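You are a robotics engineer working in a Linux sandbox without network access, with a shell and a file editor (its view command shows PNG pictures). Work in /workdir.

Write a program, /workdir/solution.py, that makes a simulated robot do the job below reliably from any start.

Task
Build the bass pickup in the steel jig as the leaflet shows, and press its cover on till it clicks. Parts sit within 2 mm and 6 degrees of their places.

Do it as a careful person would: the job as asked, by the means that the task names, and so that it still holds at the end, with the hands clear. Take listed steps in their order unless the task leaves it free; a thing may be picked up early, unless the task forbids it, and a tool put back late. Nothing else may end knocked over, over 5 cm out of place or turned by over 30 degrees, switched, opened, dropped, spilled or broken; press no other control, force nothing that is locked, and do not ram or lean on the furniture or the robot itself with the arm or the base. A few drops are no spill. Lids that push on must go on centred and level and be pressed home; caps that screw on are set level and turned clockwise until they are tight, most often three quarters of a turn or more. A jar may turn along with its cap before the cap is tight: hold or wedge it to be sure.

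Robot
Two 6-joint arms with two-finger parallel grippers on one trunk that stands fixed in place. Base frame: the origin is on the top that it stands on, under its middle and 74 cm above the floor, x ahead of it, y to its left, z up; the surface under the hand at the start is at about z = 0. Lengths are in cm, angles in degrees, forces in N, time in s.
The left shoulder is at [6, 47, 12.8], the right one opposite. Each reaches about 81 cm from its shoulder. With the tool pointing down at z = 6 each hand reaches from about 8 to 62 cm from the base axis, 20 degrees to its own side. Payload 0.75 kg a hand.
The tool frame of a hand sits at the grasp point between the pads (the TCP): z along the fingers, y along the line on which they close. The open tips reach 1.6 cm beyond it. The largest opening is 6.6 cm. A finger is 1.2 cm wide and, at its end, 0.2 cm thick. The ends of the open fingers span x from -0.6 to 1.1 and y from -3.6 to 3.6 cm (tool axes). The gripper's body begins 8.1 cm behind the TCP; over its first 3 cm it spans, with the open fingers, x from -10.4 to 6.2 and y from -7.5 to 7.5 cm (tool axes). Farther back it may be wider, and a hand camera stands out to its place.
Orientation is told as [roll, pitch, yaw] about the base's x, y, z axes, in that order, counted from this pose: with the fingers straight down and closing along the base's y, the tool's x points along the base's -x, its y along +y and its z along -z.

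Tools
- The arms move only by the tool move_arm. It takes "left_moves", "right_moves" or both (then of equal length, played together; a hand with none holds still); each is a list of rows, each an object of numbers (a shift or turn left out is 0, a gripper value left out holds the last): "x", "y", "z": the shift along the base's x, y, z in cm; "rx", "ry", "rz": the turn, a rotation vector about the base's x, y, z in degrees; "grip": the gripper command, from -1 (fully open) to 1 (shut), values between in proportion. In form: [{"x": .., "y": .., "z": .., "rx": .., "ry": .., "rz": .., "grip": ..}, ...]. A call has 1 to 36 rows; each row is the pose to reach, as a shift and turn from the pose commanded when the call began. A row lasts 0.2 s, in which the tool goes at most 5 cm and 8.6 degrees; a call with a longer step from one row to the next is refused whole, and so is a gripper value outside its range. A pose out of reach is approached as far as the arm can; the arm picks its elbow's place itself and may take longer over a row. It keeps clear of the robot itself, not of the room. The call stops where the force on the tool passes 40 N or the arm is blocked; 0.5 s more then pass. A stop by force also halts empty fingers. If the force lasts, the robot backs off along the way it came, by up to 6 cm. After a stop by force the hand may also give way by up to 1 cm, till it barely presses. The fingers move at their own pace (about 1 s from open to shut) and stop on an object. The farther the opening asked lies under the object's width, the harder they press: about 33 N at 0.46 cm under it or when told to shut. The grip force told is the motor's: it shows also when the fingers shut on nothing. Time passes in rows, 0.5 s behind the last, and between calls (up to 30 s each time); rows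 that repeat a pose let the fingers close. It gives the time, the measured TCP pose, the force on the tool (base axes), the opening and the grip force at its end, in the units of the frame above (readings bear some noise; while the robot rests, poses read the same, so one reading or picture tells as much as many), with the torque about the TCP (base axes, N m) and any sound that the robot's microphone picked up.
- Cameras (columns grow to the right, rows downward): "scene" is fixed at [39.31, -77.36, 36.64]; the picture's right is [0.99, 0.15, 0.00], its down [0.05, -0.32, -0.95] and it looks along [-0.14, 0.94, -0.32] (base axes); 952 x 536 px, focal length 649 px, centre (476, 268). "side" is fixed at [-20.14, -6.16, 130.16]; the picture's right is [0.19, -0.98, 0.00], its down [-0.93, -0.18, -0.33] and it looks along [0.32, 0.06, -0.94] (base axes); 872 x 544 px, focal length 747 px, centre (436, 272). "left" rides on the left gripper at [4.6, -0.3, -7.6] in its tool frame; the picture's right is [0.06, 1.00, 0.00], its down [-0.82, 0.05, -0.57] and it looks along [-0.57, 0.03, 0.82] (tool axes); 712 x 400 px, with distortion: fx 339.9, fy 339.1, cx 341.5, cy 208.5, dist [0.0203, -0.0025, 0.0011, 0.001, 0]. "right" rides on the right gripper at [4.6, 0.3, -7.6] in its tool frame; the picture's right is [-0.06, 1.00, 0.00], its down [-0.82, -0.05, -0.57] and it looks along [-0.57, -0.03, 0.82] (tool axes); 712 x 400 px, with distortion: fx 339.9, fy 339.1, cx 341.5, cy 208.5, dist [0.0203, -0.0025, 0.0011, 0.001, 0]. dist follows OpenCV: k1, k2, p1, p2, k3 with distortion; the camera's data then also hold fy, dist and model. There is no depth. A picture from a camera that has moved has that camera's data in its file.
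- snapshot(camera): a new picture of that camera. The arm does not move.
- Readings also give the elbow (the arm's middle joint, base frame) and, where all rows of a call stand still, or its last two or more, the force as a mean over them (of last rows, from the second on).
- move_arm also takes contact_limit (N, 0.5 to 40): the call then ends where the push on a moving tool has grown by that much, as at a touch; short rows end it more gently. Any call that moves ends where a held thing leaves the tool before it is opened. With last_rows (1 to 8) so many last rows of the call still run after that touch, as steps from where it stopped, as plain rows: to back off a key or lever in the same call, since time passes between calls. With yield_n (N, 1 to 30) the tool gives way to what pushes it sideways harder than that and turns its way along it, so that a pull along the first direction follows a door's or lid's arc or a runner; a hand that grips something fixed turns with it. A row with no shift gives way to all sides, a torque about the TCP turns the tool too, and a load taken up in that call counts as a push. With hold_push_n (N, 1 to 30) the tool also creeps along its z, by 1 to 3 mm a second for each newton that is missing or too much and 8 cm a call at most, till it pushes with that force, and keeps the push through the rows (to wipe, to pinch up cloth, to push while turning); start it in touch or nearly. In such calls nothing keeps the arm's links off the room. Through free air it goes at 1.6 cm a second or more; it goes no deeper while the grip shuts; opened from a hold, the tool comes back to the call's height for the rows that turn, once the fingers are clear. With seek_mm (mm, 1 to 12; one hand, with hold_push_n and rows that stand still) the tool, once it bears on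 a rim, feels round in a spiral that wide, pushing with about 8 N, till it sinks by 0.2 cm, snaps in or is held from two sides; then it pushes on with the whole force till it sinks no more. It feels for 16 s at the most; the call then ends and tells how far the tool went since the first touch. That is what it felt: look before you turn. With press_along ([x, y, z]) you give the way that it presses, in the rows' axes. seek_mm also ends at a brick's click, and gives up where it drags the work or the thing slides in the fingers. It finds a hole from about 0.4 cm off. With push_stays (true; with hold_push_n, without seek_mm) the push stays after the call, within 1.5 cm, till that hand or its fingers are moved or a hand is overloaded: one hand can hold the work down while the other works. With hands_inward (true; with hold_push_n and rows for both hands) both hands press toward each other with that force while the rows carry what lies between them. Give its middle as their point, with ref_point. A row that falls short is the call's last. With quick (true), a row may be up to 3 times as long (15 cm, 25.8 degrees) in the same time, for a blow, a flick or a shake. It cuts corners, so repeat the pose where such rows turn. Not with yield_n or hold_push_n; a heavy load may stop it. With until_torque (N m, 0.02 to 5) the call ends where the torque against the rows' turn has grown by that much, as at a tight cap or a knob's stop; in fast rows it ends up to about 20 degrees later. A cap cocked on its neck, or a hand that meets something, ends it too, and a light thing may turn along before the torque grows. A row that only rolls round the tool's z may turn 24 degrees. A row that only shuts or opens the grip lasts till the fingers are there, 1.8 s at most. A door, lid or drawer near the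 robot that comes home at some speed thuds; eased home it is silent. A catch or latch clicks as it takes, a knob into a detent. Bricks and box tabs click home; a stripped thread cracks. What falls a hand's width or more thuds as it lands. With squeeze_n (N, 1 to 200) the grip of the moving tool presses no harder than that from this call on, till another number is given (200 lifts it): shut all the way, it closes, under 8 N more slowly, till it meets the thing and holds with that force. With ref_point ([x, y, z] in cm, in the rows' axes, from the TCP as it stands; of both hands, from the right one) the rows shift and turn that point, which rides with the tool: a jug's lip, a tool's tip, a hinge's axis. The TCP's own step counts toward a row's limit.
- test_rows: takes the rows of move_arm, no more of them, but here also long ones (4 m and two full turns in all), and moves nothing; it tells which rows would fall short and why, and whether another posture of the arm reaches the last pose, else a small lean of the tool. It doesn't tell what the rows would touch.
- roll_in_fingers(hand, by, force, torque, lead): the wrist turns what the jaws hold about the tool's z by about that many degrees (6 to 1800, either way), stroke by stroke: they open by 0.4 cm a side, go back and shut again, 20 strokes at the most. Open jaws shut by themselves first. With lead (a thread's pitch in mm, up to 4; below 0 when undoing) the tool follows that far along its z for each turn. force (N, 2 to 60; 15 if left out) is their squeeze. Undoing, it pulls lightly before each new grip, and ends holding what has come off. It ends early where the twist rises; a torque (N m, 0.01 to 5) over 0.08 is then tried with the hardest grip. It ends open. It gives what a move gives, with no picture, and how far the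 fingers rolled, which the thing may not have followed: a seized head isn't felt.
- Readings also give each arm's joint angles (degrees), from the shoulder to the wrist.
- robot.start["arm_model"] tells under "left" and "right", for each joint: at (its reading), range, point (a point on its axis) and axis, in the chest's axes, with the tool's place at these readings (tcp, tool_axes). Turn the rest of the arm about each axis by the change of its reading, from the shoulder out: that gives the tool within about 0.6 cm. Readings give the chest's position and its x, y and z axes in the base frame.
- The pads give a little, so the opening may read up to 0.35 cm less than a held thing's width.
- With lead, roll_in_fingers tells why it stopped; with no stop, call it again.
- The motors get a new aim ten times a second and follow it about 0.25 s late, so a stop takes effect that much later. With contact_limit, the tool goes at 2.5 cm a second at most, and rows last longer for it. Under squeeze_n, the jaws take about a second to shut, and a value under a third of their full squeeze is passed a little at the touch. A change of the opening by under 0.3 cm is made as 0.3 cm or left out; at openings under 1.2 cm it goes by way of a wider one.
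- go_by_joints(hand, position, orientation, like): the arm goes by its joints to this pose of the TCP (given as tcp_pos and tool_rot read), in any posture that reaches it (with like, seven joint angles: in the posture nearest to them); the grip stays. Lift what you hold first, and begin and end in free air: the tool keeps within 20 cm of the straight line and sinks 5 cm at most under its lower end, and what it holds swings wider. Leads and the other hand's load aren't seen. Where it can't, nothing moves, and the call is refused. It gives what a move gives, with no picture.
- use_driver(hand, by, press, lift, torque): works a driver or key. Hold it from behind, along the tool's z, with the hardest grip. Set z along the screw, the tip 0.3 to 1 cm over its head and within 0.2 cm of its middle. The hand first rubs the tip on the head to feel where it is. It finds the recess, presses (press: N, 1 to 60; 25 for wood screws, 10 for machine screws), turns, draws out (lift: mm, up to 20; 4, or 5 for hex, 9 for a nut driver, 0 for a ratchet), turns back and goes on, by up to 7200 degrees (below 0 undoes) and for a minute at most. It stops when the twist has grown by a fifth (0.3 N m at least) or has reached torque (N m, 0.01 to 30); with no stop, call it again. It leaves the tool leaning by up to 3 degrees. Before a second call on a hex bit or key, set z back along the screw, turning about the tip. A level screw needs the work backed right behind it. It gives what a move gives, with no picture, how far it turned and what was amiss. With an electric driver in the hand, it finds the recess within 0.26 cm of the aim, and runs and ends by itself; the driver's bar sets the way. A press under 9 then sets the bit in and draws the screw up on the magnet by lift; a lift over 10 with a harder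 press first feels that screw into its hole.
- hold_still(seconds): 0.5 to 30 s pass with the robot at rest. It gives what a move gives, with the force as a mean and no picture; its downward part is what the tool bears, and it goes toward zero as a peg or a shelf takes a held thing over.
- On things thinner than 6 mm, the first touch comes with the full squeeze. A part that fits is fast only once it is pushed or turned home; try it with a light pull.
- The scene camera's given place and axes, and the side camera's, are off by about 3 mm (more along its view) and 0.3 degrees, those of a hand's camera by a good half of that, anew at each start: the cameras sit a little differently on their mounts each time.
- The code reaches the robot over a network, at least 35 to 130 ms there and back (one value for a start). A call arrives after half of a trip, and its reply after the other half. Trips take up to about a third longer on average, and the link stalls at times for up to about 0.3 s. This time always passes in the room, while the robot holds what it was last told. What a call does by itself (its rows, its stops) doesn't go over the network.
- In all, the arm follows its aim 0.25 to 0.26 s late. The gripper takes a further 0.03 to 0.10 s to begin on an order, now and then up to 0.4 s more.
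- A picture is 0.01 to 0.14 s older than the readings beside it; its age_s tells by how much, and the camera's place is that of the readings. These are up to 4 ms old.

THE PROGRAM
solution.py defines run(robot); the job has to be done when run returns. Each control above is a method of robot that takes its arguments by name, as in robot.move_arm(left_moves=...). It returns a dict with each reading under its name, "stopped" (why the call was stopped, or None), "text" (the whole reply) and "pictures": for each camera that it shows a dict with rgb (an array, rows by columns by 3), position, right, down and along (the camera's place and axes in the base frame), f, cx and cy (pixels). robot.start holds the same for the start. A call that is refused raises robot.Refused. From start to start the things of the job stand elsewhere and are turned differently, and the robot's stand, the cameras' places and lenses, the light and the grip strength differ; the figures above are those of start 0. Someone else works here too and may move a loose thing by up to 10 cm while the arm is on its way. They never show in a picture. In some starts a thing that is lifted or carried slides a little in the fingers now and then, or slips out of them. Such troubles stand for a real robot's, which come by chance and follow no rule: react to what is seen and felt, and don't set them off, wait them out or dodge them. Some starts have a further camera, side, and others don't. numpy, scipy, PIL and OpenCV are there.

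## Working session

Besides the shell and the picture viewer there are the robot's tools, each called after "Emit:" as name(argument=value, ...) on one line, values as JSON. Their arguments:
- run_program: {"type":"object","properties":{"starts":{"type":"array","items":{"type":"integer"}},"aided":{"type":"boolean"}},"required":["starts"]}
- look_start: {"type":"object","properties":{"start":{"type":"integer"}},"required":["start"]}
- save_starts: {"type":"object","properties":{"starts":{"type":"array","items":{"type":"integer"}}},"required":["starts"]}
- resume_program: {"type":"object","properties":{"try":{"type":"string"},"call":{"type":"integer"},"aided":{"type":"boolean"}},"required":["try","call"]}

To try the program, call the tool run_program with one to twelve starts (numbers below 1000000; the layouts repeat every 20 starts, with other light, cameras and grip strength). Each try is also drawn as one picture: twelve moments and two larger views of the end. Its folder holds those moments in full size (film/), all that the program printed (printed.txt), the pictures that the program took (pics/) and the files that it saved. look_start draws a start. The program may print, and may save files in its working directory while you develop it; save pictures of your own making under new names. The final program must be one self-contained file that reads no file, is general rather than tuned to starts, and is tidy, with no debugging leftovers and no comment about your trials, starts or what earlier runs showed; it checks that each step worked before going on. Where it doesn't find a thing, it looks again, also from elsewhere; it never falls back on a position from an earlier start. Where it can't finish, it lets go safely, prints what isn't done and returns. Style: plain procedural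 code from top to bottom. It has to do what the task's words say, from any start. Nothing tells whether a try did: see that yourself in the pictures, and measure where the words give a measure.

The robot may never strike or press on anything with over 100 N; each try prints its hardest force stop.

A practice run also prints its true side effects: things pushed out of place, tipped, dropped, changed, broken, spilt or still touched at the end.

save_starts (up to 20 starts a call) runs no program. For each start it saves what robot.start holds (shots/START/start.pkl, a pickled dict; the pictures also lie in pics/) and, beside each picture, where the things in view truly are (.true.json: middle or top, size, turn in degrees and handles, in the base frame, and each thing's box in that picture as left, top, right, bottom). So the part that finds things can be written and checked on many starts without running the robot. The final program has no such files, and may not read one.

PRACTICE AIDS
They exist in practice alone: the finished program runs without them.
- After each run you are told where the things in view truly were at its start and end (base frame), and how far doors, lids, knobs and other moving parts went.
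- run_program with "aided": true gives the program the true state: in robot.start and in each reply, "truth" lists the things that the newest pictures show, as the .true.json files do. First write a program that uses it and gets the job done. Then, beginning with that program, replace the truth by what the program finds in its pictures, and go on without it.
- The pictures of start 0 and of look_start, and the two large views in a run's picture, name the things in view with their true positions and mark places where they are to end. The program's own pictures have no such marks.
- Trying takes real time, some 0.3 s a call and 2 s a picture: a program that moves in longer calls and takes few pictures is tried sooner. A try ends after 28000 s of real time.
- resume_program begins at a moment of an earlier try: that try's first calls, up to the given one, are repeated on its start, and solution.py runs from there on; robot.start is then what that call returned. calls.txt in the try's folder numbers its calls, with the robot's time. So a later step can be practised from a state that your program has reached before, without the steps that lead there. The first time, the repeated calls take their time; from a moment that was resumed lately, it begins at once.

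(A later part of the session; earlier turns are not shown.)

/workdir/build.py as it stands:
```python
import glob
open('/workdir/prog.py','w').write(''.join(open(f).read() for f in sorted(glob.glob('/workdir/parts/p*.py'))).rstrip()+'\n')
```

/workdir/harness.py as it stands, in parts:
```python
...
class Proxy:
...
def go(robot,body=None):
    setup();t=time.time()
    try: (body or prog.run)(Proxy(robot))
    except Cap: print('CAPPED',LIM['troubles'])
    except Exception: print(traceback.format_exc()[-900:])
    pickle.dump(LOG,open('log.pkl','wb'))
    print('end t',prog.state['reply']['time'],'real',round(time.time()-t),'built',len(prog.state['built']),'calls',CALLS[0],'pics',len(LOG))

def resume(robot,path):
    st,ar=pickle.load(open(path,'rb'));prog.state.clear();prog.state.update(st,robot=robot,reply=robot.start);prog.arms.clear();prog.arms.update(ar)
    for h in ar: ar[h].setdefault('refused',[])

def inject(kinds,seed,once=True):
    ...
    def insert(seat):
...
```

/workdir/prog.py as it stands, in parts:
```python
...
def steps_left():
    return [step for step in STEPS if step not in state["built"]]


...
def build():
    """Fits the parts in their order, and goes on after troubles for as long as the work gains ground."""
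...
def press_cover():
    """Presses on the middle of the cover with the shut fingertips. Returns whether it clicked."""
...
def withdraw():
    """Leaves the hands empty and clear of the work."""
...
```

```bash
cd /workdir; for s in 43 44 53 56; do echo == $s; sed -n '/PART coil/,$p' runs/051_start$s/log.txt | grep -E "again|underside True|FORCED|place|TROUBLE|REPLY|SHORT|seated|picked" | cut -c1-150; done
```

```text
== 43
 249 #126 v42   underside False FORCED
 249 #126 v42   again 1.61 upturned coil [20.14 23.17  1.92] sh 0.79/154 | est-true [-0.1 -0.3  0.3] tilt 6/0
 249 #126 v42   again 1.61 upturned coil [20.14 23.17  1.92] sh 0.79/154 | est-true [-0.1 -0.3  0.3] tilt 6/0
 259 #130 v43   again 0.13 upturned coil [20.21 23.26  1.87] sh 0.73/159 | est-true [ 0.  -0.2  0.3] tilt 13/0
 262 #132 v44   again 0.10 upturned coil [20.14 23.29  1.8 ] sh 0.83/112 | est-true [-0.1 -0.2  0.2] tilt 12/0
 269 #136 v44  picked left w 2.12 pinch [3.56 0.   0.74] axis [-0.58  0.   -0.81] q [ 74.  24. 105. -15.  84.  -7.]
 269 #136 v44  place upturned coil [31.  6.] -90
 296 #145 v45   again inf coil [31.    6.    0.65] sh 0.37/137 | est-true [-0.8  0.4 -0. ] tilt 0/180
 318 #156 v50 TROUBLE in approach the coil is not where it was
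 326 #159 v51   again 0.04 coil [24.89 23.31  1.7 ] sh 0.95/112 | est-true [-0.1 -0.2  0.1] tilt 1/0
 330 #161 v52   again 0.03 coil [24.9  23.29  1.72] sh 0.94/129 | est-true [-0.1 -0.2  0.1] tilt 1/0
 338 #165 v52  picked left w 2.14 pinch [-1.    0.    0.95] axis [-0.  0. -1.] q [ 50.   3. 126.   4.  52. 138.]
 353 #175 v56  seated coil mm [-0.1 -0.1  0.2] deg [ 0.  -0.1 -0.1] sh 0.93/118 | est-true [-0.4 -0.2  0.1] tilt 0/0
 358 #177 v57   underside True 
 358 #177 v57   again 0.10 upturned coil [31.39  5.22  1.03] sh 1.00/155 | est-true [-0.4 -0.4  0.3] tilt 3/180
 358 #177 v57   again 0.10 upturned coil [31.39  5.22  1.03] sh 1.00/155 | est-true [-0.4 -0.4  0.3] tilt 3/180
 372 #182 v58   again 0.20 upturned coil [31.38  5.31  0.85] sh 0.95/159 | est-true [-0.4 -0.3  0.2] tilt 0/180
 376 #184 v59   again 0.13 upturned coil [31.35  5.37  0.74] sh 0.95/123 | est-true [-0.5 -0.2  0. ] tilt 4/180
 384 #189 v59  picked right w 2.12 pinch [3.47 0.   0.7 ] axis [-0.59  0.   -0.81] q [ 56.  29. 100.  48.  23. 114.]
 384 #189 v59  place upturned coil [31.  2.] 90
 413 #197 v60   again 0.30 coil [31.    2.3   0.63] sh 0.77/166 | est-true [-0.5 -0.1 -0.1] tilt 1/0
 418 #199 v61   again 0.11 coil [30.98  2.25  0.73] sh 0.87/136 | est-true [-0.5 -0.2  0. ] tilt 3/0
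 425 #203 v61  picked right w 2.14 pinch [-0.98  0.    0.87] axis [ 0.  0. -1.] q [ 62.  46.  57.   4.  75. -24.]
 440 #214 v65  seated coil mm [ 0.1 -0.1 -0. ] deg [0.  0.1 0.5] sh 0.94/163 | est-true [-0.4 -0.2  0. ] tilt 0/0
== 44
 263 #135 v45   again inf coil [29.43 13.94  1.56] sh 0.18/116 | est-true [-1.6  5.3  0.9] tilt 19/0
 282 #145 v50 TROUBLE in approach the coil is not where it was
 290 #148 v51   underside False FORCED
 290 #148 v51   again 0.04 upturned coil [25.63 23.17  1.64] sh 0.65/143 | est-true [ 0.6 -0.3  0. ] tilt 2/0
 290 #148 v51   again 0.04 upturned coil [25.63 23.17  1.64] sh 0.65/143 | est-true [ 0.6 -0.3  0. ] tilt 2/0
 302 #152 v52   again 0.02 upturned coil [25.63 23.16  1.63] sh 0.66/159 | est-true [ 0.6 -0.3  0. ] tilt 5/0
 306 #154 v53   again 0.09 upturned coil [25.57 23.22  1.64] sh 0.74/121 | est-true [ 0.6 -0.3  0. ] tilt 1/0
 312 #158 v53  picked left w 2.11 pinch [3.52 0.   0.71] axis [-0.59  0.   -0.81] q [ 20.  -6. 150.  61.  40.  63.]
 312 #158 v53  place upturned coil [25. 40.] -150
 338 #166 v54   underside True 
 338 #166 v54   again 0.34 upturned coil [25.1  39.68  0.7 ] sh 0.99/155 | est-true [ 0.8 -0.3  0. ] tilt 2/180
 338 #166 v54   again 0.34 upturned coil [25.1  39.68  0.7 ] sh 0.99/155 | est-true [ 0.8 -0.3  0. ] tilt 2/180
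 348 #170 v55   again 0.10 upturned coil [25.02 39.65  0.66] sh 0.95/147 | est-true [ 0.7 -0.3 -0. ] tilt 3/180
 351 #172 v56   again 0.17 upturned coil [24.91 39.77  0.62] sh 0.92/120 | est-true [ 0.6 -0.2 -0.1] tilt 7/180
 358 #176 v56  picked left w 2.11 pinch [3.56 0.   0.73] axis [-0.59  0.   -0.81] q [ -2.  16. 123.  16.  78.  23.]
 358 #176 v56  place upturned coil [29. 42.] -120
 381 #184 v57   again 0.07 coil [28.99 42.07  0.66] sh 0.75/125 | est-true [ 0.6 -0.2 -0. ] tilt 3/0
 385 #186 v58   again 0.07 coil [29.03 42.01  0.66] sh 0.85/122 | est-true [ 0.6 -0.3 -0. ] tilt 3/0
 392 #190 v58  picked left w 2.13 pinch [-0.99  0.    0.98] axis [-0.  0. -1.] q [  11.   -6.  140.   -1.   50. -106.]
 409 #200 v62  seated coil mm [0.3 0.2 0.2] deg [0.  0.1 0.1] sh 0.85/118 | est-true [ 0.4 -0.2  0.1] tilt 0/0
 417 #203 v63   again 0.09 coil [31.47  8.15  0.75] sh 0.90/121 | est-true [ 0.5 -0.5  0.1] tilt 4/0
 422 #205 v64   again 0.04 coil [31.45  8.18  0.77] sh 0.88/117 | est-true [ 0.5 -0.4  0.1] tilt 3/0
 430 #210 v64  picked left w 2.13 pinch [-1.02  0.    0.84] axis [ 0.  0. -1.] q [  55.   28.   91.    2.   61. -124.]
 448 #221 v68  seated coil mm [ 0.3 -0.1  0. ] deg [-0.   0.   0.5] sh 0.94/146 | est-true [ 0.4 -0.3  0.1] tilt 0/0
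== 53
 270 #148 v52   underside False FORCED
 270 #148 v52   again 0.11 upturned coil [29.19 36.87  1.6 ] sh 0.72/162 | est-true [ 0.3 -0.   0.1] tilt 10/20
 270 #148 v52   again 0.11 upturned coil [29.19 36.87  1.6 ] sh 0.72/162 | est-true [ 0.3 -0.   0.1] tilt 10/20
 276 #150 v53   again inf upturned coil [29.19 36.87  1.6 ] sh 0.25/124 | est-true [-8.4 -4.3  0.9] tilt 10/0
 283 #154 v55 TROUBLE in approach the upturned coil is not where it was
 292 #157 v56   again 0.15 coil [21.03 27.74  1.62] sh 0.67/155 | est-true [ 0.2 -0.1  0. ] tilt 15/0
 296 #159 v57   again 0.10 coil [21.12 27.76  1.59] sh 0.77/116 | est-true [ 0.3 -0.  -0. ] tilt 0/0
 305 #164 v57  picked left w 2.13 pinch [0.6  0.   1.04] axis [-0.27  0.   -0.96] q [ 60.   3. 128. -10.  64. -22.]
 333 #181 v63  seated coil mm [ 0.2 -0.   0. ] deg [-0.  -0.1 -0.1] sh 0.68/228 | est-true [ 0.3 -0.2  0.1] tilt 0/0
 342 #184 v64   again 0.12 coil [38.01 41.02  0.58] sh 0.80/113 | est-true [ 0.4 -0.2 -0.1] tilt 3/0
 346 #186 v65   again 0.13 coil [37.97 40.98  0.71] sh 0.83/110 | est-true [ 0.4 -0.2  0. ] tilt 6/0
 353 #190 v65  picked left w 2.16 pinch [-0.94  0.    1.02] axis [-0.13  0.   -0.99] q [  6.   9. 121.   8.  57.  11.]
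 364 #195 v67 TROUBLE in lower the left arm cannot reach there
 364 #195 v67  place coil [25.  8.] 90
 383 #203 v68   again 0.11 coil [24.92  7.93  0.67] sh 0.77/131 | est-true [ 0.2 -0.1 -0. ] tilt 2/0
 388 #205 v69   again 0.02 coil [24.9   7.93  0.67] sh 0.78/131 | est-true [ 0.2 -0.1 -0. ] tilt 5/0
 396 #209 v69  picked left w 2.16 pinch [-1.01  0.    0.95] axis [-0.14  0.   -0.99] q [ 61.  23. 100.   8.  55. 146.]
 416 #223 v75  seated coil mm [-0.2  0.6 -0.1] deg [ 0.  -0.   0.3] sh 0.92/168 | est-true [ 0.3 -0.1  0. ] tilt 0/0
== 56
 293 #158 v54   underside False FORCED
 293 #158 v54   again 0.12 upturned coil [18.44 15.53  1.81] sh 0.74/150 | est-true [-0.2  0.1  0.2] tilt 5/0
 293 #158 v54   again 0.12 upturned coil [18.44 15.53  1.81] sh 0.74/150 | est-true [-0.2  0.1  0.2] tilt 5/0
 296 #160 v55   again 0.06 upturned coil [18.45 15.49  1.77] sh 0.77/91 | est-true [-0.2  0.1  0.2] tilt 10/0
 299 #162 v56   again 0.05 upturned coil [18.45 15.54  1.76] sh 0.76/76 | est-true [-0.2  0.1  0.2] tilt 10/0
 309 #169 v56  picked left w 2.18 pinch [3.39 0.   0.56] axis [-0.21  0.   -0.98] q [ 55.  13. 114.  18.  56.  26.]
 309 #169 v56  place upturned coil [25.  6.] 90
 343 #181 v57   again 0.05 coil [30.12 30.76  1.68] sh 0.78/126 | est-true [ 0.  -0.   0.2] tilt 13/10
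 346 #183 v58   again 0.08 coil [30.12 30.83  1.66] sh 0.87/143 | est-true [0.  0.  0.2] tilt 12/10
 354 #188 v58  picked left w 2.11 pinch [0.44 0.   1.1 ] axis [-0.41  0.   -0.91] q [  37.   -8.  141.   -7.   35. -139.]
 385 #206 v64  seated coil mm [ 0.4 -0.5  0.1] deg [-0.  -0.  -0.1] sh 0.85/162 | est-true [-0.2  0.2  0.1] tilt 0/0
 389 #208 v65   again 0.24 upturned coil [24.99  5.77  0.6 ] sh 0.82/147 | est-true [-0.   0.2 -0.1] tilt 1/0
 393 #210 v66   again 0.20 upturned coil [24.97  5.9   0.74] sh 0.88/117 | est-true [-0.   0.3  0. ] tilt 10/0
 402 #216 v66  picked left w 2.11 pinch [3.44 0.   0.72] axis [-0.59  0.   -0.81] q [ 49.  14. 126.  67.  29.  80.]
 402 #216 v66  place upturned coil [25.  6.] -90
 435 #227 v67   underside True 
 435 #227 v67   again 0.47 upturned coil [24.91  5.54  0.69] sh 0.92/162 | est-true [-0.2  0.2 -0. ] tilt 1/180
 435 #227 v67   again 0.47 upturned coil [24.91  5.54  0.69] sh 0.92/162 | est-true [-0.2  0.2 -0. ] tilt 1/180
 447 #231 v68   again 0.09 upturned coil [24.99  5.51  0.7 ] sh 0.99/147 | est-true [-0.1  0.2 -0. ] tilt 1/180
 451 #233 v69   again 0.09 upturned coil [25.05  5.54  0.74] sh 0.97/102 | est-true [-0.   0.2  0. ] tilt 2/180
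 459 #238 v69  picked left w 2.11 pinch [3.56 0.   0.7 ] axis [-0.58  0.   -0.81] q [ 50.  14. 127.  71.  27.  74.]
 459 #238 v69  place upturned coil [25.  6.] -90
 489 #247 v70   again 0.25 coil [25.11  5.78  0.69] sh 0.76/133 | est-true [ 0.   0.2 -0. ] tilt 2/0
 493 #249 v71   again 0.07 coil [25.07  5.8   0.74] sh 0.84/150 | est-true [-0.   0.2  0. ] tilt 2/0
 500 #253 v71  picked left w 2.14 pinch [-0.91  0.    0.9 ] axis [-0.27  0.   -0.96] q [ 67.  37.  77.  -6.  81. -25.]
 527 #270 v77  seated coil mm [ 0.   0.1 -0.1] deg [-0.  -0.   0.4] sh 0.94/102 | est-true [-0.1  0.1  0. ] tilt 0/0
```

```bash
cd /workdir; cat st.py; for d in runs/03[5-9]_* runs/04*; do [ -f $d/log.txt ] || continue; grep -q INJECTED $d/log.txt && continue; grep -H -E "slipped|stopped: .*(left the|held)" $d/log.txt | grep TROUBLE | cut -c1-170; done
```

```text
import glob,re,sys,collections,numpy as np
C=collections.Counter();side=collections.defaultdict(list)
for r in sys.argv[1:]:
  for f in sorted(glob.glob(f'runs/{int(r):03d}*/log.txt')):
    T=open(f).read().split('\n');kind=None
    for i,l in enumerate(T):
        if 'PART' in l: kind=l.split()[-2]
        if 'lowered' in l:
            ok='True' in l;C[kind,ok]+=1
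            m=re.search(r'side (\S+) h (\S+)',T[i-1])
            if m: side[kind].append(float(m.group(1)))
            if not ok: print(f[5:-8],kind,l.split()[0],l.split()[2],l.split()[-1],re.sub(r'work.*\|','',T[i-1])[16:90])
print(sorted(C.items()));print({k:np.percentile(np.minimum(v,9),[50,75,90,97]).round(2) for k,v in side.items()})
runs/040_start47/log.txt: 191 #89 v31 TROUBLE in send the left arm was stopped: stopped in row 7 (left hand): the held thing left the tool; the commanded pose is now the 
runs/041_start64/log.txt: 755 #395 v117 TROUBLE in send the right arm was stopped: stopped in row 7 (right hand): the held thing left the tool; the commanded pose is now 
runs/047_start102/log.txt: 301 #150 v50 TROUBLE in send the left arm was stopped: stopped in row 6 (left hand): the held thing left the tool; the commanded pose is now th
runs/047_start104/log.txt: 158 #75 v25 TROUBLE in send the left arm was stopped: stopped in row 8 (left hand): the held thing left the tool; the commanded pose is now the
runs/047_start105/log.txt: 722 #385 v121 TROUBLE in send the right arm was stopped: stopped in row 18 (right hand): the held thing left the tool; the commanded pose is no
runs/048_start113/log.txt: 266 #134 v44 TROUBLE in send the left arm was stopped: stopped in row 8 (left hand): the held thing left the tool; the commanded pose is now th
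runs/048_start113/log.txt: 303 #152 v48 TROUBLE in send the left arm was stopped: stopped in row 19 (left hand): the held thing left the tool; the commanded pose is now t
runs/048_start116/log.txt: 316 #164 v52 TROUBLE in send the left arm was stopped: stopped in row 12 (left hand): the held thing left the tool; the commanded pose is now t
runs/048_start116/log.txt: 607 #310 v103 TROUBLE in send the left arm was stopped: stopped in row 7 (left hand): the held thing left the tool; the commanded pose is now t
runs/048_start118/log.txt: 313 #156 v49 TROUBLE in send the left arm was stopped: stopped in row 9 (left hand): the held thing left the tool; the commanded pose is now th
runs/048_start118/log.txt: 774 #405 v123 TROUBLE in send the right arm was stopped: stopped in row 7 (right hand): the held thing left the tool; the commanded pose is now
```

```bash
cd /workdir; for s in 112 114 115 117 119; do grep -H "PART cover" runs/048_start$s/log.txt; grep -c TROUBLE runs/048_start$s/log.txt; done; sed -n '/PART cover/,$p' runs/047_start105/log.txt | cut -c1-200 | head -30
```

```text
runs/048_start112/log.txt: 826 #433 v125 PART cover 0
0
runs/048_start114/log.txt: 720 #379 v122 PART cover 0
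0
runs/048_start115/log.txt: 751 #403 v119 PART cover 0
0
runs/048_start117/log.txt: 808 #423 v130 PART cover 0
0
runs/048_start119/log.txt: 778 #406 v122 PART cover 0
0
 695 #374 v119 PART cover 0
 704 #376 v120   again 0.07 cover [ 41.15 -28.31   2.33] sh 0.98/177 | est-true [ 0.3 -0.5  0.2] tilt 0/0
 708 #378 v121   again 0.04 cover [ 41.12 -28.31   2.32] sh 0.86/177 | est-true [ 0.2 -0.5  0.2] tilt 0/0
 713 #381 v121    settle mm [ 0.1 -0.7  0.2] [ 0.1 -0.1  0. ]
 715 #382 v121  picked right w 4.99 pinch [-3.21  0.    1.38] axis [-0.  0. -1.] q [ 32.  13. 111.  -3.  55.  32.]
 715 #383 v121 REPLY move_arm stopped in row 18 (right hand): the held thing left the tool; the commanded pose is now the measured one None
 722 #385 v121 TROUBLE in send the right arm was stopped: stopped in row 18 (right hand): the held thing left the tool; the commanded pose is now the measured one
 737 #393 v124  astray cover None sh 0.50/313 
 737 #393 v124  over jig cover [] []
 744 #397 v126  looked about [ 36.33 -16.31  11.34] ba[26.2 17.7  1.3]0.78 co[ 38.4 -17.1   2.3]0.94
 744 #397 v126 PART cover 0
 751 #399 v127   again 0.02 cover [ 38.45 -17.08   2.29] sh 0.97/177 | est-true [ 0.4 -0.5  0.2] tilt 0/0
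 756 #401 v128   again 0.01 cover [ 38.45 -17.08   2.28] sh 0.91/177 | est-true [ 0.4 -0.5  0.2] tilt 0/0
 763 #405 v128    settle mm [-0.7 -0.3  0.4] [ 0.1 -0.   0.3]
 765 #406 v128  picked right w 4.99 pinch [-3.12  0.    1.4 ] axis [ 0.14  0.   -0.99] q [ 46.  15. 109.  -5.  48.  12.]
 770 #408 v129    held mm [0.4 0.1 0.2] deg [0.1 0.2 0.3] sh 0.84/165 pinch [-3.17  0.01  1.37] w 4.99
 770 #408 v129   aim side 0.38 h 3.05  work [ 0.5 -0.2  0.2] off [0.6 0.3] sh 1.00/40 | est-true [ 0.5 -0.3  0.1] tilt 1/1 F [-5.8, -10.2, -2.4]
 772 #410 v130    held mm [ 0.  0. -0.] deg [ 0.  -0.1 -0. ] sh 0.85/165 pinch [-3.17  0.    1.38] w 4.99
 772 #410 v130   aim side 0.11 h 2.64  work [ 0.7 -0.2 -0. ] off [0.6 0.3] sh 0.98/57 | est-true [ 0.5 -0.4  0.1] tilt 0/0 F [1.0, 2.1, 3.8]
 772 #410 v130    lift 0.00
 774 #412 v131    held mm [ 0. -0. -0.] deg [-0.1 -0.  -0. ] sh 0.85/165 pinch [-3.17  0.    1.39] w 4.99
 774 #412 v131   aim side 0.09 h 1.66  work [ 0.6 -0.4  0.5] off [0.6 0.3] sh 1.00/46 | est-true [ 0.5 -0.4  0.2] tilt 0/0 F [2.1, 1.9, 4.2]
 774 #412 v131   lowered True 1.65
 774 #413 v132    held mm [ 0.  0. -0.] deg [ 0. -0. -0.] sh 0.86/165 pinch [-3.17  0.    1.39] w 4.99
 774 #413 v132   aim side 0.09 h 1.62  work [ 0.8 -0.6  0.8] off [0.6 0.3] sh 1.00/45 | est-true [ 0.5 -0.3  0.2] tilt 0/0 F [2.1, 1.9, 4.2]
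 777 #415 v133    held mm [-0. -0.  0.] deg [-0.  0.  0.] sh 0.86/165 pinch [-3.17  0.    1.38] w 4.99
 777 #415 v133   aim side 0.08 h 1.36  work [ 0.6 -0.4  0.2] off [0.6 0.3] sh 0.98/44 | est-true [ 0.5 -0.3  0.1] tilt 0/0 F [0.6, 1.3, 4.4]
 777 #415 v133    lift 0.00
 780 #417 v134    held mm [ 0.1 -0.  -0.1] deg [-0.  -0.1 -0. ] sh 0.79/165 pinch [-3.18  0.    1.4 ] w 4.99
 780 #417 v134   aim side 0.06 h 0.27  work [ 0.9 -0.1  0.3] off [0.6 0.3] sh 0.85/34 | est-true [ 0.5 -0.3  0.2] tilt 0/0 F [2.3, 1.7, 4.8]
```

```bash
cd /workdir; cat >> harness.py <<'E'

def from_checkpoint(robot,path,kinds=(),seed=0):
    def body(r):
        resume(r,path);P=prog
        inject(kinds,seed)
        try:
            P.build()
            if not P.steps_left() and P.press_cover(): print('CLICKED')
        except P.Trouble as e: print(e)
        P.withdraw()
    go(robot,body)
E
cat > solution.py <<'E'
import sys;sys.path.insert(0,'/workdir')
import harness
def run(robot): harness.from_checkpoint(robot,'/workdir/runs/048_start114/ck_379.pkl',('cover',),1)
E
python3 -c "
import numpy as np
for s in range(12): print(s,round(np.random.default_rng(s).uniform(0,1)**1.3*8,1),end='; ')"
```

```text
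0 4.5; 1 3.3; 2 1.4; 3 0.3; 4 7.4; 5 6.0; 6 3.6; 7 4.3; 8 1.9; 9 6.7; 10 7.5; 11 0.6; 
```

Emit:
resume_program(try="048_start114", call=379, aided=true)

```text
start 114: the program ran to its end; ended at 854 s after 64 calls; force stops 0; side effects: none; picture: runs/052_start114/film.png
truly, at the start (base frame, cm): base plate middle [43.1, 34.3, 1.8], turned -78.0 degrees; ferrite bar middle [22.2, 33.5, 2.0], turned -90.0 degrees; wound coil middle [30.2, 33.5, 1.6], turned -90.0 degrees; ferrite bar middle [26.8, 33.5, 2.0], turned -90.0 degrees; wound coil middle [30.9, 43.0, 1.3], turned -167.0 degrees; pole piece middle [28.6, -11.0, 1.8], turned -98.0 degrees; pole piece middle [14.1, -10.8, 0.9], turned 102.0 degrees; pole piece middle [19.8, -19.0, 0.9], turned 77.0 degrees; pole piece middle [24.4, -9.6, 1.8], turned -117.0 degrees; pole piece middle [28.1, -15.1, 1.8], turned 33.0 degrees; pole piece middle [18.4, 1.8, 0.9], turned -89.0 degrees; pole piece middle [37.3, 0.9, 1.8], turned -109.0 degrees; pole piece middle [33.5, -1.2, 1.8], turned -4.0 degrees; pickup cover middle [35.0, -12.6, 2.1], turned -68.0 degrees; pole board middle [32.0, -7.5, 0.7], turned -90.0 degrees; steel pickup jig middle [30.0, 13.0, 1.0], turned -90.0 degrees
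truly, at the end (base frame, cm): base plate middle [30.0, 13.0, 2.6], turned -90.0 degrees; ferrite bar middle [28.8, 13.1, 2.4], turned 90.0 degrees; wound coil middle [28.8, 13.1, 3.4], turned 90.0 degrees; ferrite bar middle [31.1, 13.1, 2.4], turned -90.0 degrees; wound coil middle [31.1, 13.0, 3.5], turned -90.0 degrees; pole piece middle [28.8, 15.7, 3.7], turned -150.0 degrees; pole piece middle [31.1, 13.9, 3.7], turned 156.0 degrees; pole piece middle [28.8, 13.9, 3.7], turned -10.0 degrees; pole piece middle [31.1, 12.1, 3.7], turned -121.0 degrees; pole piece middle [28.8, 12.1, 3.7], turned 30.0 degrees; pole piece middle [31.1, 15.7, 3.7], turned -2.0 degrees; pole piece middle [31.1, 10.3, 3.7], turned -59.0 degrees; pole piece middle [28.8, 10.3, 3.7], turned 41.0 degrees; pickup cover middle [30.0, 13.0, 3.2], turned -90.0 degrees; coil board middle [32.0, 33.5, 0.8], turned -90.0 degrees; steel pickup jig middle [30.0, 13.0, 1.0], turned -90.0 degrees
dropped the cover
CLICKED
end t 854.2 real 123 built 14 calls 64 pics 17
```

```bash
cd /workdir; cut -c1-190 runs/052_start114/log.txt | grep -v -E "held|lift|settle"; sed -i "s/('cover',),1/('cover',),2/" solution.py
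```

```text
 720 #0 v-1 PART cover 0
 728 #2 v0   again 0.03 cover [ 34.9  -12.52   2.4 ] sh 0.99/168 | est-true [-0.1  0.1  0.3] tilt 0/0
 732 #4 v1   again 0.03 cover [ 34.89 -12.52   2.43] sh 0.97/177 | est-true [-0.1  0.1  0.3] tilt 0/0
 742 #11 v1  picked left w 5.0 pinch [-3.15  0.    1.6 ] axis [ 0.28  0.   -0.96] q [64. 53. 42.  2. 69. -6.]
 754 #15 v1 INJECTED cover back 3.3
 754 #15 v1 TROUBLE in fit_part dropped the cover
 769 #23 v4  astray cover mm [-35.8 -16.9  34.1] deg [ 29.9  -9.8 -36. ] sh 0.98/183 | est-true [-0.1  0.   0.1] tilt 31/30
 769 #23 v4  over jig cover [(array([31.97,  9.12,  4.39]), 54, 1, '| est-true [-0.1  0.   0.1] tilt 31/30')] []
 779 #27 v6  looked about [30.66  6.22  9.28] co[32.   9.1  4.4]1.00
 779 #27 v6 PART cover 0
 789 #30 v7   again 0.06 cover [31.97  9.15  4.45] sh 0.99/184 | est-true [-0.1  0.   0.1] tilt 31/30
 794 #32 v8   again 0.05 cover [31.98  9.16  4.5 ] sh 0.93/177 | est-true [-0.1  0.1  0.2] tilt 31/30
 804 #38 v8  picked left w 5.0 pinch [-3.2   0.    1.32] axis [ 0.  0. -1.] q [ 49.  49.  51.   7. 110. -78.]
 816 #42 v9   aim side 0.35 h 3.16  work [-0.   0.2  0.3] off [-0.3  0.4] sh 0.94/62 | est-true [-0.2  0.   0.1] tilt 0/0 F [0.9, -2.1, 0.9]
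 819 #44 v10   aim side 0.05 h 2.54  work [0.1 0.  0.3] off [-0.3  0.4] sh 0.98/46 | est-true [-0.2  0.   0.2] tilt 0/0 F [2.2, -3.5, 4.7]
 821 #46 v11   aim side 0.07 h 1.59  work [-0.3  0.2  0.6] off [-0.3  0.4] sh 0.96/49 | est-true [-0.2 -0.1  0.2] tilt 0/0 F [2.8, -3.2, 5.4]
 821 #46 v11   lowered True 1.65
 821 #47 v12   aim side 0.08 h 1.57  work [-0.4  0.1  0.7] off [-0.3  0.4] sh 0.96/48 | est-true [-0.2 -0.   0.2] tilt 0/0 F [2.8, -3.2, 5.4]
 824 #49 v13   aim side 0.09 h 1.26  work [-0.1 -0.   0.6] off [-0.3  0.4] sh 0.95/38 | est-true [-0.2 -0.   0.2] tilt 0/0 F [1.1, -1.4, 5.4]
 826 #51 v14   aim side 0.06 h 0.47  work [-0.3  0.1  0.7] off [-0.3  0.4] sh 0.99/39 | est-true [-0.2  0.   0.2] tilt 0/0 F [1.7, -2.8, 4.7]
 826 #51 v14   lowered True 0.35
 833 #55 v15  seated cover mm [-0.4 -0.2  2.9] deg [ 0.1  0.2 -0.3] sh 1.00/54 | est-true [-0.2 -0.   0.1] tilt 0/0
 833 #55 v15 PART press 0
 841 #60 v16 PUSH 22 snap None [-1.9, 3.4, 27.1] [1.0, 0.2, 0.7]
 847 #62 v16 clicked True
```

Emit:
resume_program(try="048_start114", call=379, aided=true)

```text
start 114: the program ran to its end; ended at 863 s after 69 calls; force stops 0; side effects: none; picture: runs/053_start114/film.png
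truly, at the start (base frame, cm): base plate middle [43.1, 34.3, 1.8], turned -78.0 degrees; ferrite bar middle [22.2, 33.5, 2.0], turned -90.0 degrees; wound coil middle [30.2, 33.5, 1.6], turned -90.0 degrees; ferrite bar middle [26.8, 33.5, 2.0], turned -90.0 degrees; wound coil middle [30.9, 43.0, 1.3], turned -167.0 degrees; pole piece middle [28.6, -11.0, 1.8], turned -98.0 degrees; pole piece middle [14.1, -10.8, 0.9], turned 102.0 degrees; pole piece middle [19.8, -19.0, 0.9], turned 77.0 degrees; pole piece middle [24.4, -9.6, 1.8], turned -117.0 degrees; pole piece middle [28.1, -15.1, 1.8], turned 33.0 degrees; pole piece middle [18.4, 1.8, 0.9], turned -89.0 degrees; pole piece middle [37.3, 0.9, 1.8], turned -109.0 degrees; pole piece middle [33.5, -1.2, 1.8], turned -4.0 degrees; pickup cover middle [35.0, -12.6, 2.1], turned -68.0 degrees; pole board middle [32.0, -7.5, 0.7], turned -90.0 degrees; steel pickup jig middle [30.0, 13.0, 1.0], turned -90.0 degrees
truly, at the end (base frame, cm): base plate middle [30.0, 13.0, 2.6], turned -90.0 degrees; wound coil middle [28.8, 13.0, 3.4], turned 90.0 degrees; wound coil middle [31.1, 13.0, 3.5], turned -90.0 degrees; pole piece middle [28.8, 15.7, 3.7], turned -150.0 degrees; pole piece middle [31.1, 13.9, 3.7], turned 156.0 degrees; pole piece middle [28.8, 13.9, 3.7], turned -10.0 degrees; pole piece middle [31.1, 12.1, 3.7], turned -121.0 degrees; pole piece middle [28.8, 12.1, 3.7], turned 30.0 degrees; pole piece middle [31.1, 15.7, 3.7], turned -2.0 degrees; pole piece middle [31.1, 10.3, 3.7], turned -59.0 degrees; pole piece middle [28.8, 10.3, 3.7], turned 41.0 degrees; pickup cover middle [30.0, 13.0, 3.2], turned -90.0 degrees; coil board middle [32.0, 33.5, 0.8], turned -90.0 degrees; steel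 pickup jig middle [30.0, 13.0, 1.0], turned -90.0 degrees; pole board middle [32.0, -7.5, 0.7], turned -90.0 degrees
dropped the cover
CLICKED
end t 863.2 real 133 built 14 calls 69 pics 18
```

```bash
cd /workdir; grep -E "astray|TROUBLE|picked" runs/053_start114/log.txt | cut -c1-150; sed -i "s/('cover',),2/('cover',),3/" solution.py
```

```text
 744 #11 v1  picked left w 5.0 pinch [-3.24  0.    1.71] axis [ 0.27  0.   -0.96] q [64. 53. 41.  2. 69. -6.]
 756 #15 v1 TROUBLE in fit_part dropped the cover
 773 #24 v4  astray cover mm [-12.  -20.3  34. ] deg [ 30.6  -5.9 -21.8] sh 0.93/191 | est-true [-0.1  0.   0.1] tilt 31/30
 811 #40 v8  picked left w 5.0 pinch [-3.21  0.    1.26] axis [-0.  0. -1.] q [ 44.  41.  65.  12. 103. -69.]
```

Emit:
resume_program(try="048_start114", call=379, aided=true)

```text
start 114: the program ran to its end; ended at 855 s after 68 calls; force stops 0; side effects: none; picture: runs/054_start114/film.png
truly, at the start (base frame, cm): base plate middle [43.1, 34.3, 1.8], turned -78.0 degrees; ferrite bar middle [22.2, 33.5, 2.0], turned -90.0 degrees; wound coil middle [30.2, 33.5, 1.6], turned -90.0 degrees; ferrite bar middle [26.8, 33.5, 2.0], turned -90.0 degrees; wound coil middle [30.9, 43.0, 1.3], turned -167.0 degrees; pole piece middle [28.6, -11.0, 1.8], turned -98.0 degrees; pole piece middle [14.1, -10.8, 0.9], turned 102.0 degrees; pole piece middle [19.8, -19.0, 0.9], turned 77.0 degrees; pole piece middle [24.4, -9.6, 1.8], turned -117.0 degrees; pole piece middle [28.1, -15.1, 1.8], turned 33.0 degrees; pole piece middle [18.4, 1.8, 0.9], turned -89.0 degrees; pole piece middle [37.3, 0.9, 1.8], turned -109.0 degrees; pole piece middle [33.5, -1.2, 1.8], turned -4.0 degrees; pickup cover middle [35.0,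 -12.6, 2.1], turned -68.0 degrees; pole board middle [32.0, -7.5, 0.7], turned -90.0 degrees; steel pickup jig middle [30.0, 13.0, 1.0], turned -90.0 degrees
truly, at the end (base frame, cm): base plate middle [30.0, 13.0, 2.6], turned -90.0 degrees; wound coil middle [28.8, 13.1, 3.4], turned 90.0 degrees; wound coil middle [31.1, 13.1, 3.5], turned -90.0 degrees; pole piece middle [28.8, 15.7, 3.7], turned -149.0 degrees; pole piece middle [31.1, 13.9, 3.7], turned 156.0 degrees; pole piece middle [28.8, 13.9, 3.7], turned -10.0 degrees; pole piece middle [31.1, 12.1, 3.7], turned -121.0 degrees; pole piece middle [28.8, 12.2, 3.7], turned 29.0 degrees; pole piece middle [31.1, 15.7, 3.7], turned -2.0 degrees; pole piece middle [31.1, 10.3, 3.7], turned -59.0 degrees; pole piece middle [28.8, 10.3, 3.7], turned 40.0 degrees; pickup cover middle [30.0, 13.0, 3.2], turned 90.0 degrees; coil board middle [32.0, 33.5, 0.8], turned -90.0 degrees; steel pickup jig middle [30.0, 13.0, 1.0], turned -90.0 degrees; pole board middle [32.0, -7.5, 0.7], turned -90.0 degrees
dropped the cover
CLICKED
end t 854.8 real 129 built 14 calls 68 pics 19
```

```bash
cd /workdir; grep -E "astray|TROUBLE|picked" runs/054_start114/log.txt | cut -c1-150; sed -i "s/('cover',),3/('cover',),5/" solution.py
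```

```text
 743 #11 v1  picked left w 5.0 pinch [-3.03  0.    1.82] axis [ 0.28  0.   -0.96] q [63. 53. 41.  2. 69. -6.]
 753 #14 v1 TROUBLE in fit_part dropped the cover
 770 #23 v4  astray cover mm [-2.  -0.2 31.5] deg [  0.7 -12.5   0.1] sh 0.99/192 | est-true [-0.2  0.1  0.1] tilt 13/13
 802 #37 v8  picked left w 5.0 pinch [-3.17  0.    1.31] axis [-0.  0. -1.] q [ 57.  21.  93.  -6.  77. -32.]
```

Emit:
resume_program(try="048_start114", call=379, aided=true)

```text
start 114: the program ran to its end; ended at 855 s after 65 calls; force stops 0; side effects: none; picture: runs/055_start114/film.png
truly, at the start (base frame, cm): base plate middle [43.1, 34.3, 1.8], turned -78.0 degrees; ferrite bar middle [22.2, 33.5, 2.0], turned -90.0 degrees; wound coil middle [30.2, 33.5, 1.6], turned -90.0 degrees; ferrite bar middle [26.8, 33.5, 2.0], turned -90.0 degrees; wound coil middle [30.9, 43.0, 1.3], turned -167.0 degrees; pole piece middle [28.6, -11.0, 1.8], turned -98.0 degrees; pole piece middle [14.1, -10.8, 0.9], turned 102.0 degrees; pole piece middle [19.8, -19.0, 0.9], turned 77.0 degrees; pole piece middle [24.4, -9.6, 1.8], turned -117.0 degrees; pole piece middle [28.1, -15.1, 1.8], turned 33.0 degrees; pole piece middle [18.4, 1.8, 0.9], turned -89.0 degrees; pole piece middle [37.3, 0.9, 1.8], turned -109.0 degrees; pole piece middle [33.5, -1.2, 1.8], turned -4.0 degrees; pickup cover middle [35.0, -12.6, 2.1], turned -68.0 degrees; pole board middle [32.0, -7.5, 0.7], turned -90.0 degrees; steel pickup jig middle [30.0, 13.0, 1.0], turned -90.0 degrees
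truly, at the end (base frame, cm): base plate middle [30.0, 13.0, 2.6], turned -90.0 degrees; wound coil middle [28.8, 13.1, 3.4], turned 90.0 degrees; wound coil middle [31.1, 13.0, 3.5], turned -90.0 degrees; pole piece middle [28.8, 15.7, 3.7], turned -150.0 degrees; pole piece middle [31.1, 13.9, 3.7], turned 156.0 degrees; pole piece middle [28.8, 13.9, 3.7], turned -10.0 degrees; pole piece middle [31.1, 12.1, 3.7], turned -121.0 degrees; pole piece middle [28.8, 12.1, 3.7], turned 30.0 degrees; pole piece middle [31.1, 15.7, 3.7], turned -2.0 degrees; pole piece middle [31.1, 10.3, 3.7], turned -59.0 degrees; pole piece middle [28.8, 10.3, 3.7], turned 41.0 degrees; pickup cover middle [30.0, 13.0, 3.2], turned -90.0 degrees; coil board middle [32.0, 33.5, 0.8], turned -90.0 degrees; steel pickup jig middle [30.0, 13.0, 1.0], turned -90.0 degrees; pole board middle [32.0, -7.5, 0.7], turned -90.0 degrees
dropped the cover
CLICKED
end t 855.4 real 129 built 14 calls 65 pics 18
```

```bash
cd /workdir; grep -E "astray|TROUBLE|picked" runs/055_start114/log.txt | cut -c1-150
```

```text
 740 #9 v1  picked left w 5.0 pinch [-3.14  0.    1.59] axis [ 0.28  0.   -0.96] q [63. 53. 41.  2. 69. -6.]
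 751 #13 v1 TROUBLE in fit_part dropped the cover
 767 #21 v4  astray cover mm [-70.  -31.4  10.2] deg [ 21.3 -11.3 -56.3] sh 1.00/175 | est-true [-0.1 -0.  -0. ] tilt 23/24
 802 #36 v8  picked left w 5.08 pinch [-3.14  0.    1.17] axis [ 0.  0. -1.] q [ 54.  50.  48.  -0. 100. -94.]
```

```bash
cd /workdir; python3 build.py; awk 'length>120{print FILENAME":"FNR":"length": "$0}' parts/p*.py; python3 - <<'E'
import re,ast,collections
s=open('/workdir/prog.py').read();t=ast.parse(s)
names=collections.Counter(n.id for n in ast.walk(t) if isinstance(n,ast.Name) and isinstance(n.ctx,ast.Load))
for n in t.body:
    if isinstance(n,ast.FunctionDef):
        if not names[n.name]: print('unused',n.name)
        loc={a.arg for a in n.args.args}|{m.id for m in ast.walk(n) if isinstance(m,ast.Name) and isinstance(m.ctx,ast.Store)}
        used={m.id for m in ast.walk(n) if isinstance(m,ast.Name) and isinstance(m.ctx,ast.Load)}
        if loc-used-{'_'}: print(n.name,'unused locals',loc-used-{'_'})
    if isinstance(n,ast.Assign):
        for m in ast.walk(n):
            if isinstance(m,ast.Name) and isinstance(m.ctx,ast.Store) and m.id.isupper() and not names[m.id]: print('unused',m.id)
print([n.name for n in t.body if isinstance(n,ast.FunctionDef) and not ast.get_docstring(n)])
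E
python3 -m pyflakes prog.py 2>&1 | head
```

```text
parts/p2_motion.py:129:121:     return np.concatenate([((tools - tool) @ np.append(point, 1))[..., :3], to_twist(tools @ invert(tool))[..., 3:]], -1)
parts/p2_motion.py:191:125:                       "finger sightings": [], "jig sightings": [], "refused": [], "table tone": np.array([-0.24, -0.2, 4.7])}
parts/p3_vision.py:61:123:                     edge_ends(0, 0, LEDGE, 3.42, 2.05, 16, INSIDE), edge_ends(0, 0, DECK, 3.42, 2.05, 10, OUTSIDE, INSIDE),
parts/p3_vision.py:82:124:     "upright coil": model([edge_sides(0, 0, 2.2, 3.9, 0.65, 14, side=INSIDE), edge_sides(0, 0, 2.1, 3.9, 0.55, 14, OUTSIDE),
parts/p3_vision.py:211:121:     contrast = np.maximum(np.linalg.norm(change, axis=2) - 1.4 * view["grain"], 0) / (profile.mean((1, 2))[:, None] + 30)
parts/p3_vision.py:223:122:     """For each edge point in view: how its offset in the picture changes with the pose, that offset, and its contrast."""
parts/p3_vision.py:241:121:         rows = np.vstack([edge_slopes(each, shape, frame @ pose, reach) for each, frame in [(view, np.eye(4)), *others]])
parts/p3_vision.py:278:128:         score = (maps[direction[:, None], moved[..., 1], moved[..., 0]] * free).sum(0) / (free.sum(0) + 0.2 * len(pixels) + 0.1)
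parts/p4_finder.py:48:121:     flat = cv2.undistortPoints(np.reshape(pixels, (-1, 1, 2)).astype(float), matrix, np.array(view["dist"], float))[:, 0]
parts/p4_finder.py:81:124:     return [(MAP_X[top + i], MAP_Y[left + j], yaw[i, j]) for i, j in sorted(peaks, key=lambda at: -best[tuple(at)])[:count]]
parts/p4_finder.py:97:121:     spread = np.linalg.inv(match["knowledge"]) + np.diag([0.02 + 0.0003 * eye @ eye] * 3 + [0.0001 * eye @ eye] * 3) ** 2
parts/p4_finder.py:221:125:         for kind, match in spot_poles(view) if sought == "pole" else [(sought, match) for match in spot_parts(view, sought)]:
parts/p4_finder.py:242:123:     paper = sum(cv2.morphologyEx(((top_view(view, "steel", 0) > 0.5) | (top_view(view, "pale", 0) > 0.5)).astype(np.uint8),
parts/p5_planning.py:154:134:         options = np.array([(*way[1:], holding + min(placing, detour)) for way, (holding, placing) in ways.items() if way[0] == hand])
parts/p5_planning.py:155:121:         spin, option, roll = grid(spins(kind), np.arange(len(options)), [0] if "pole" in kind else np.arange(-20, 21, 5))
parts/p5_planning.py:195:124:         cost += np.min([holding_cost(kind, later[0], poses @ spin @ later[1]) for spin in turn(2, [0, 180])], 0).clip(0, 12)
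parts/p5_planning.py:220:124:     rise, sink = ([shift(*(high - low)[:3, 3] * share) @ low for share in (0.15, 0.5, 0.85) if high[2, 3] > low[2, 3] + 0.5]
parts/p5_planning.py:222:122:     follow(hand, within_limits(joints_for(hand, np.array(rise + list(across) + sink[::-1] + [goal]))), opening, learn=0.3)
parts/p7_build.py:45:121:     return match if match["share"] > 0.55 and match["count"] > 0.3 * len(MODELS[kind]["edges"]) and not on_edge else None
parts/p7_build.py:136:127:     state["things"].append({"kind": kind, "pose": place, "spread": np.diag([0.4, 0.4, 0.1, 0.02, 0.02, 0.1]) ** 2, "merit": 1})
parts/p7_build.py:245:127:                        for view, camera in zip(views, cameras) for level in (1, 2.5) for match in spot_parts(view, kind, level)
parts/p7_build.py:249:121:     fits = [fit(views[0], MODELS[kind], invert(cameras[0]) @ guess, [0.4, 0.4, 0.4, 0.15, 0.15, 0.1], top, others=others)
parts/p7_build.py:255:123:                 and np.median(coloured) > 0.6 and all(np.linalg.norm(apply(pose, [top]) - other) > 0.8 for other in built):
parts/p7_build.py:315:130:     thing = {"kind": kind, "pose": work_pose() @ pose, "spread": np.diag([0.1] * 3 + [0.03] * 3) ** 2, "merit": 1, "astray": True}
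parts/p7_build.py:611:121:         print("Not done:", *("%s %d," % (kind, number + 1) for kind, number in steps_left()), "pressing the cover home.")
spread_of unused locals {'view'}
unused run
['shift', 'invert', 'apply', 'to_twist', 'heading', 'tilt', 'unit', 'grid', 'shoulder', 'joint_error', 'foot_error', 'camera_mount', 'camera_pose', 'jig_pose', 'read_pose', 'read_joints', 'read_opening', 'tool_now', 'as_row', 'reachable', 'set_opening', 'wake', 'edge_line', 'edge_sides', 'edge_ends', 'edge_rectangle', 'edge_circle', 'block', 'lengthwise', 'on_finger', 'finger_model', 'block_corners', 'picture_pose', 'make_view', 'look', 'is_free', 'merit', 'middle_of', 'forget', 'loose', 'missing', 'over_jig', 'weight_of', 'before_leaflet', 'crowding_cost', 'spins', 'within_limits', 'viewpoint', 'park', 'outline', 'holds', 'turned_about', 'let_go', 'moved_model', 'is_clear', 'note_built', 'look_for_lost', 'steps_left', 'run']
python3.13: No module named pyflakes
```

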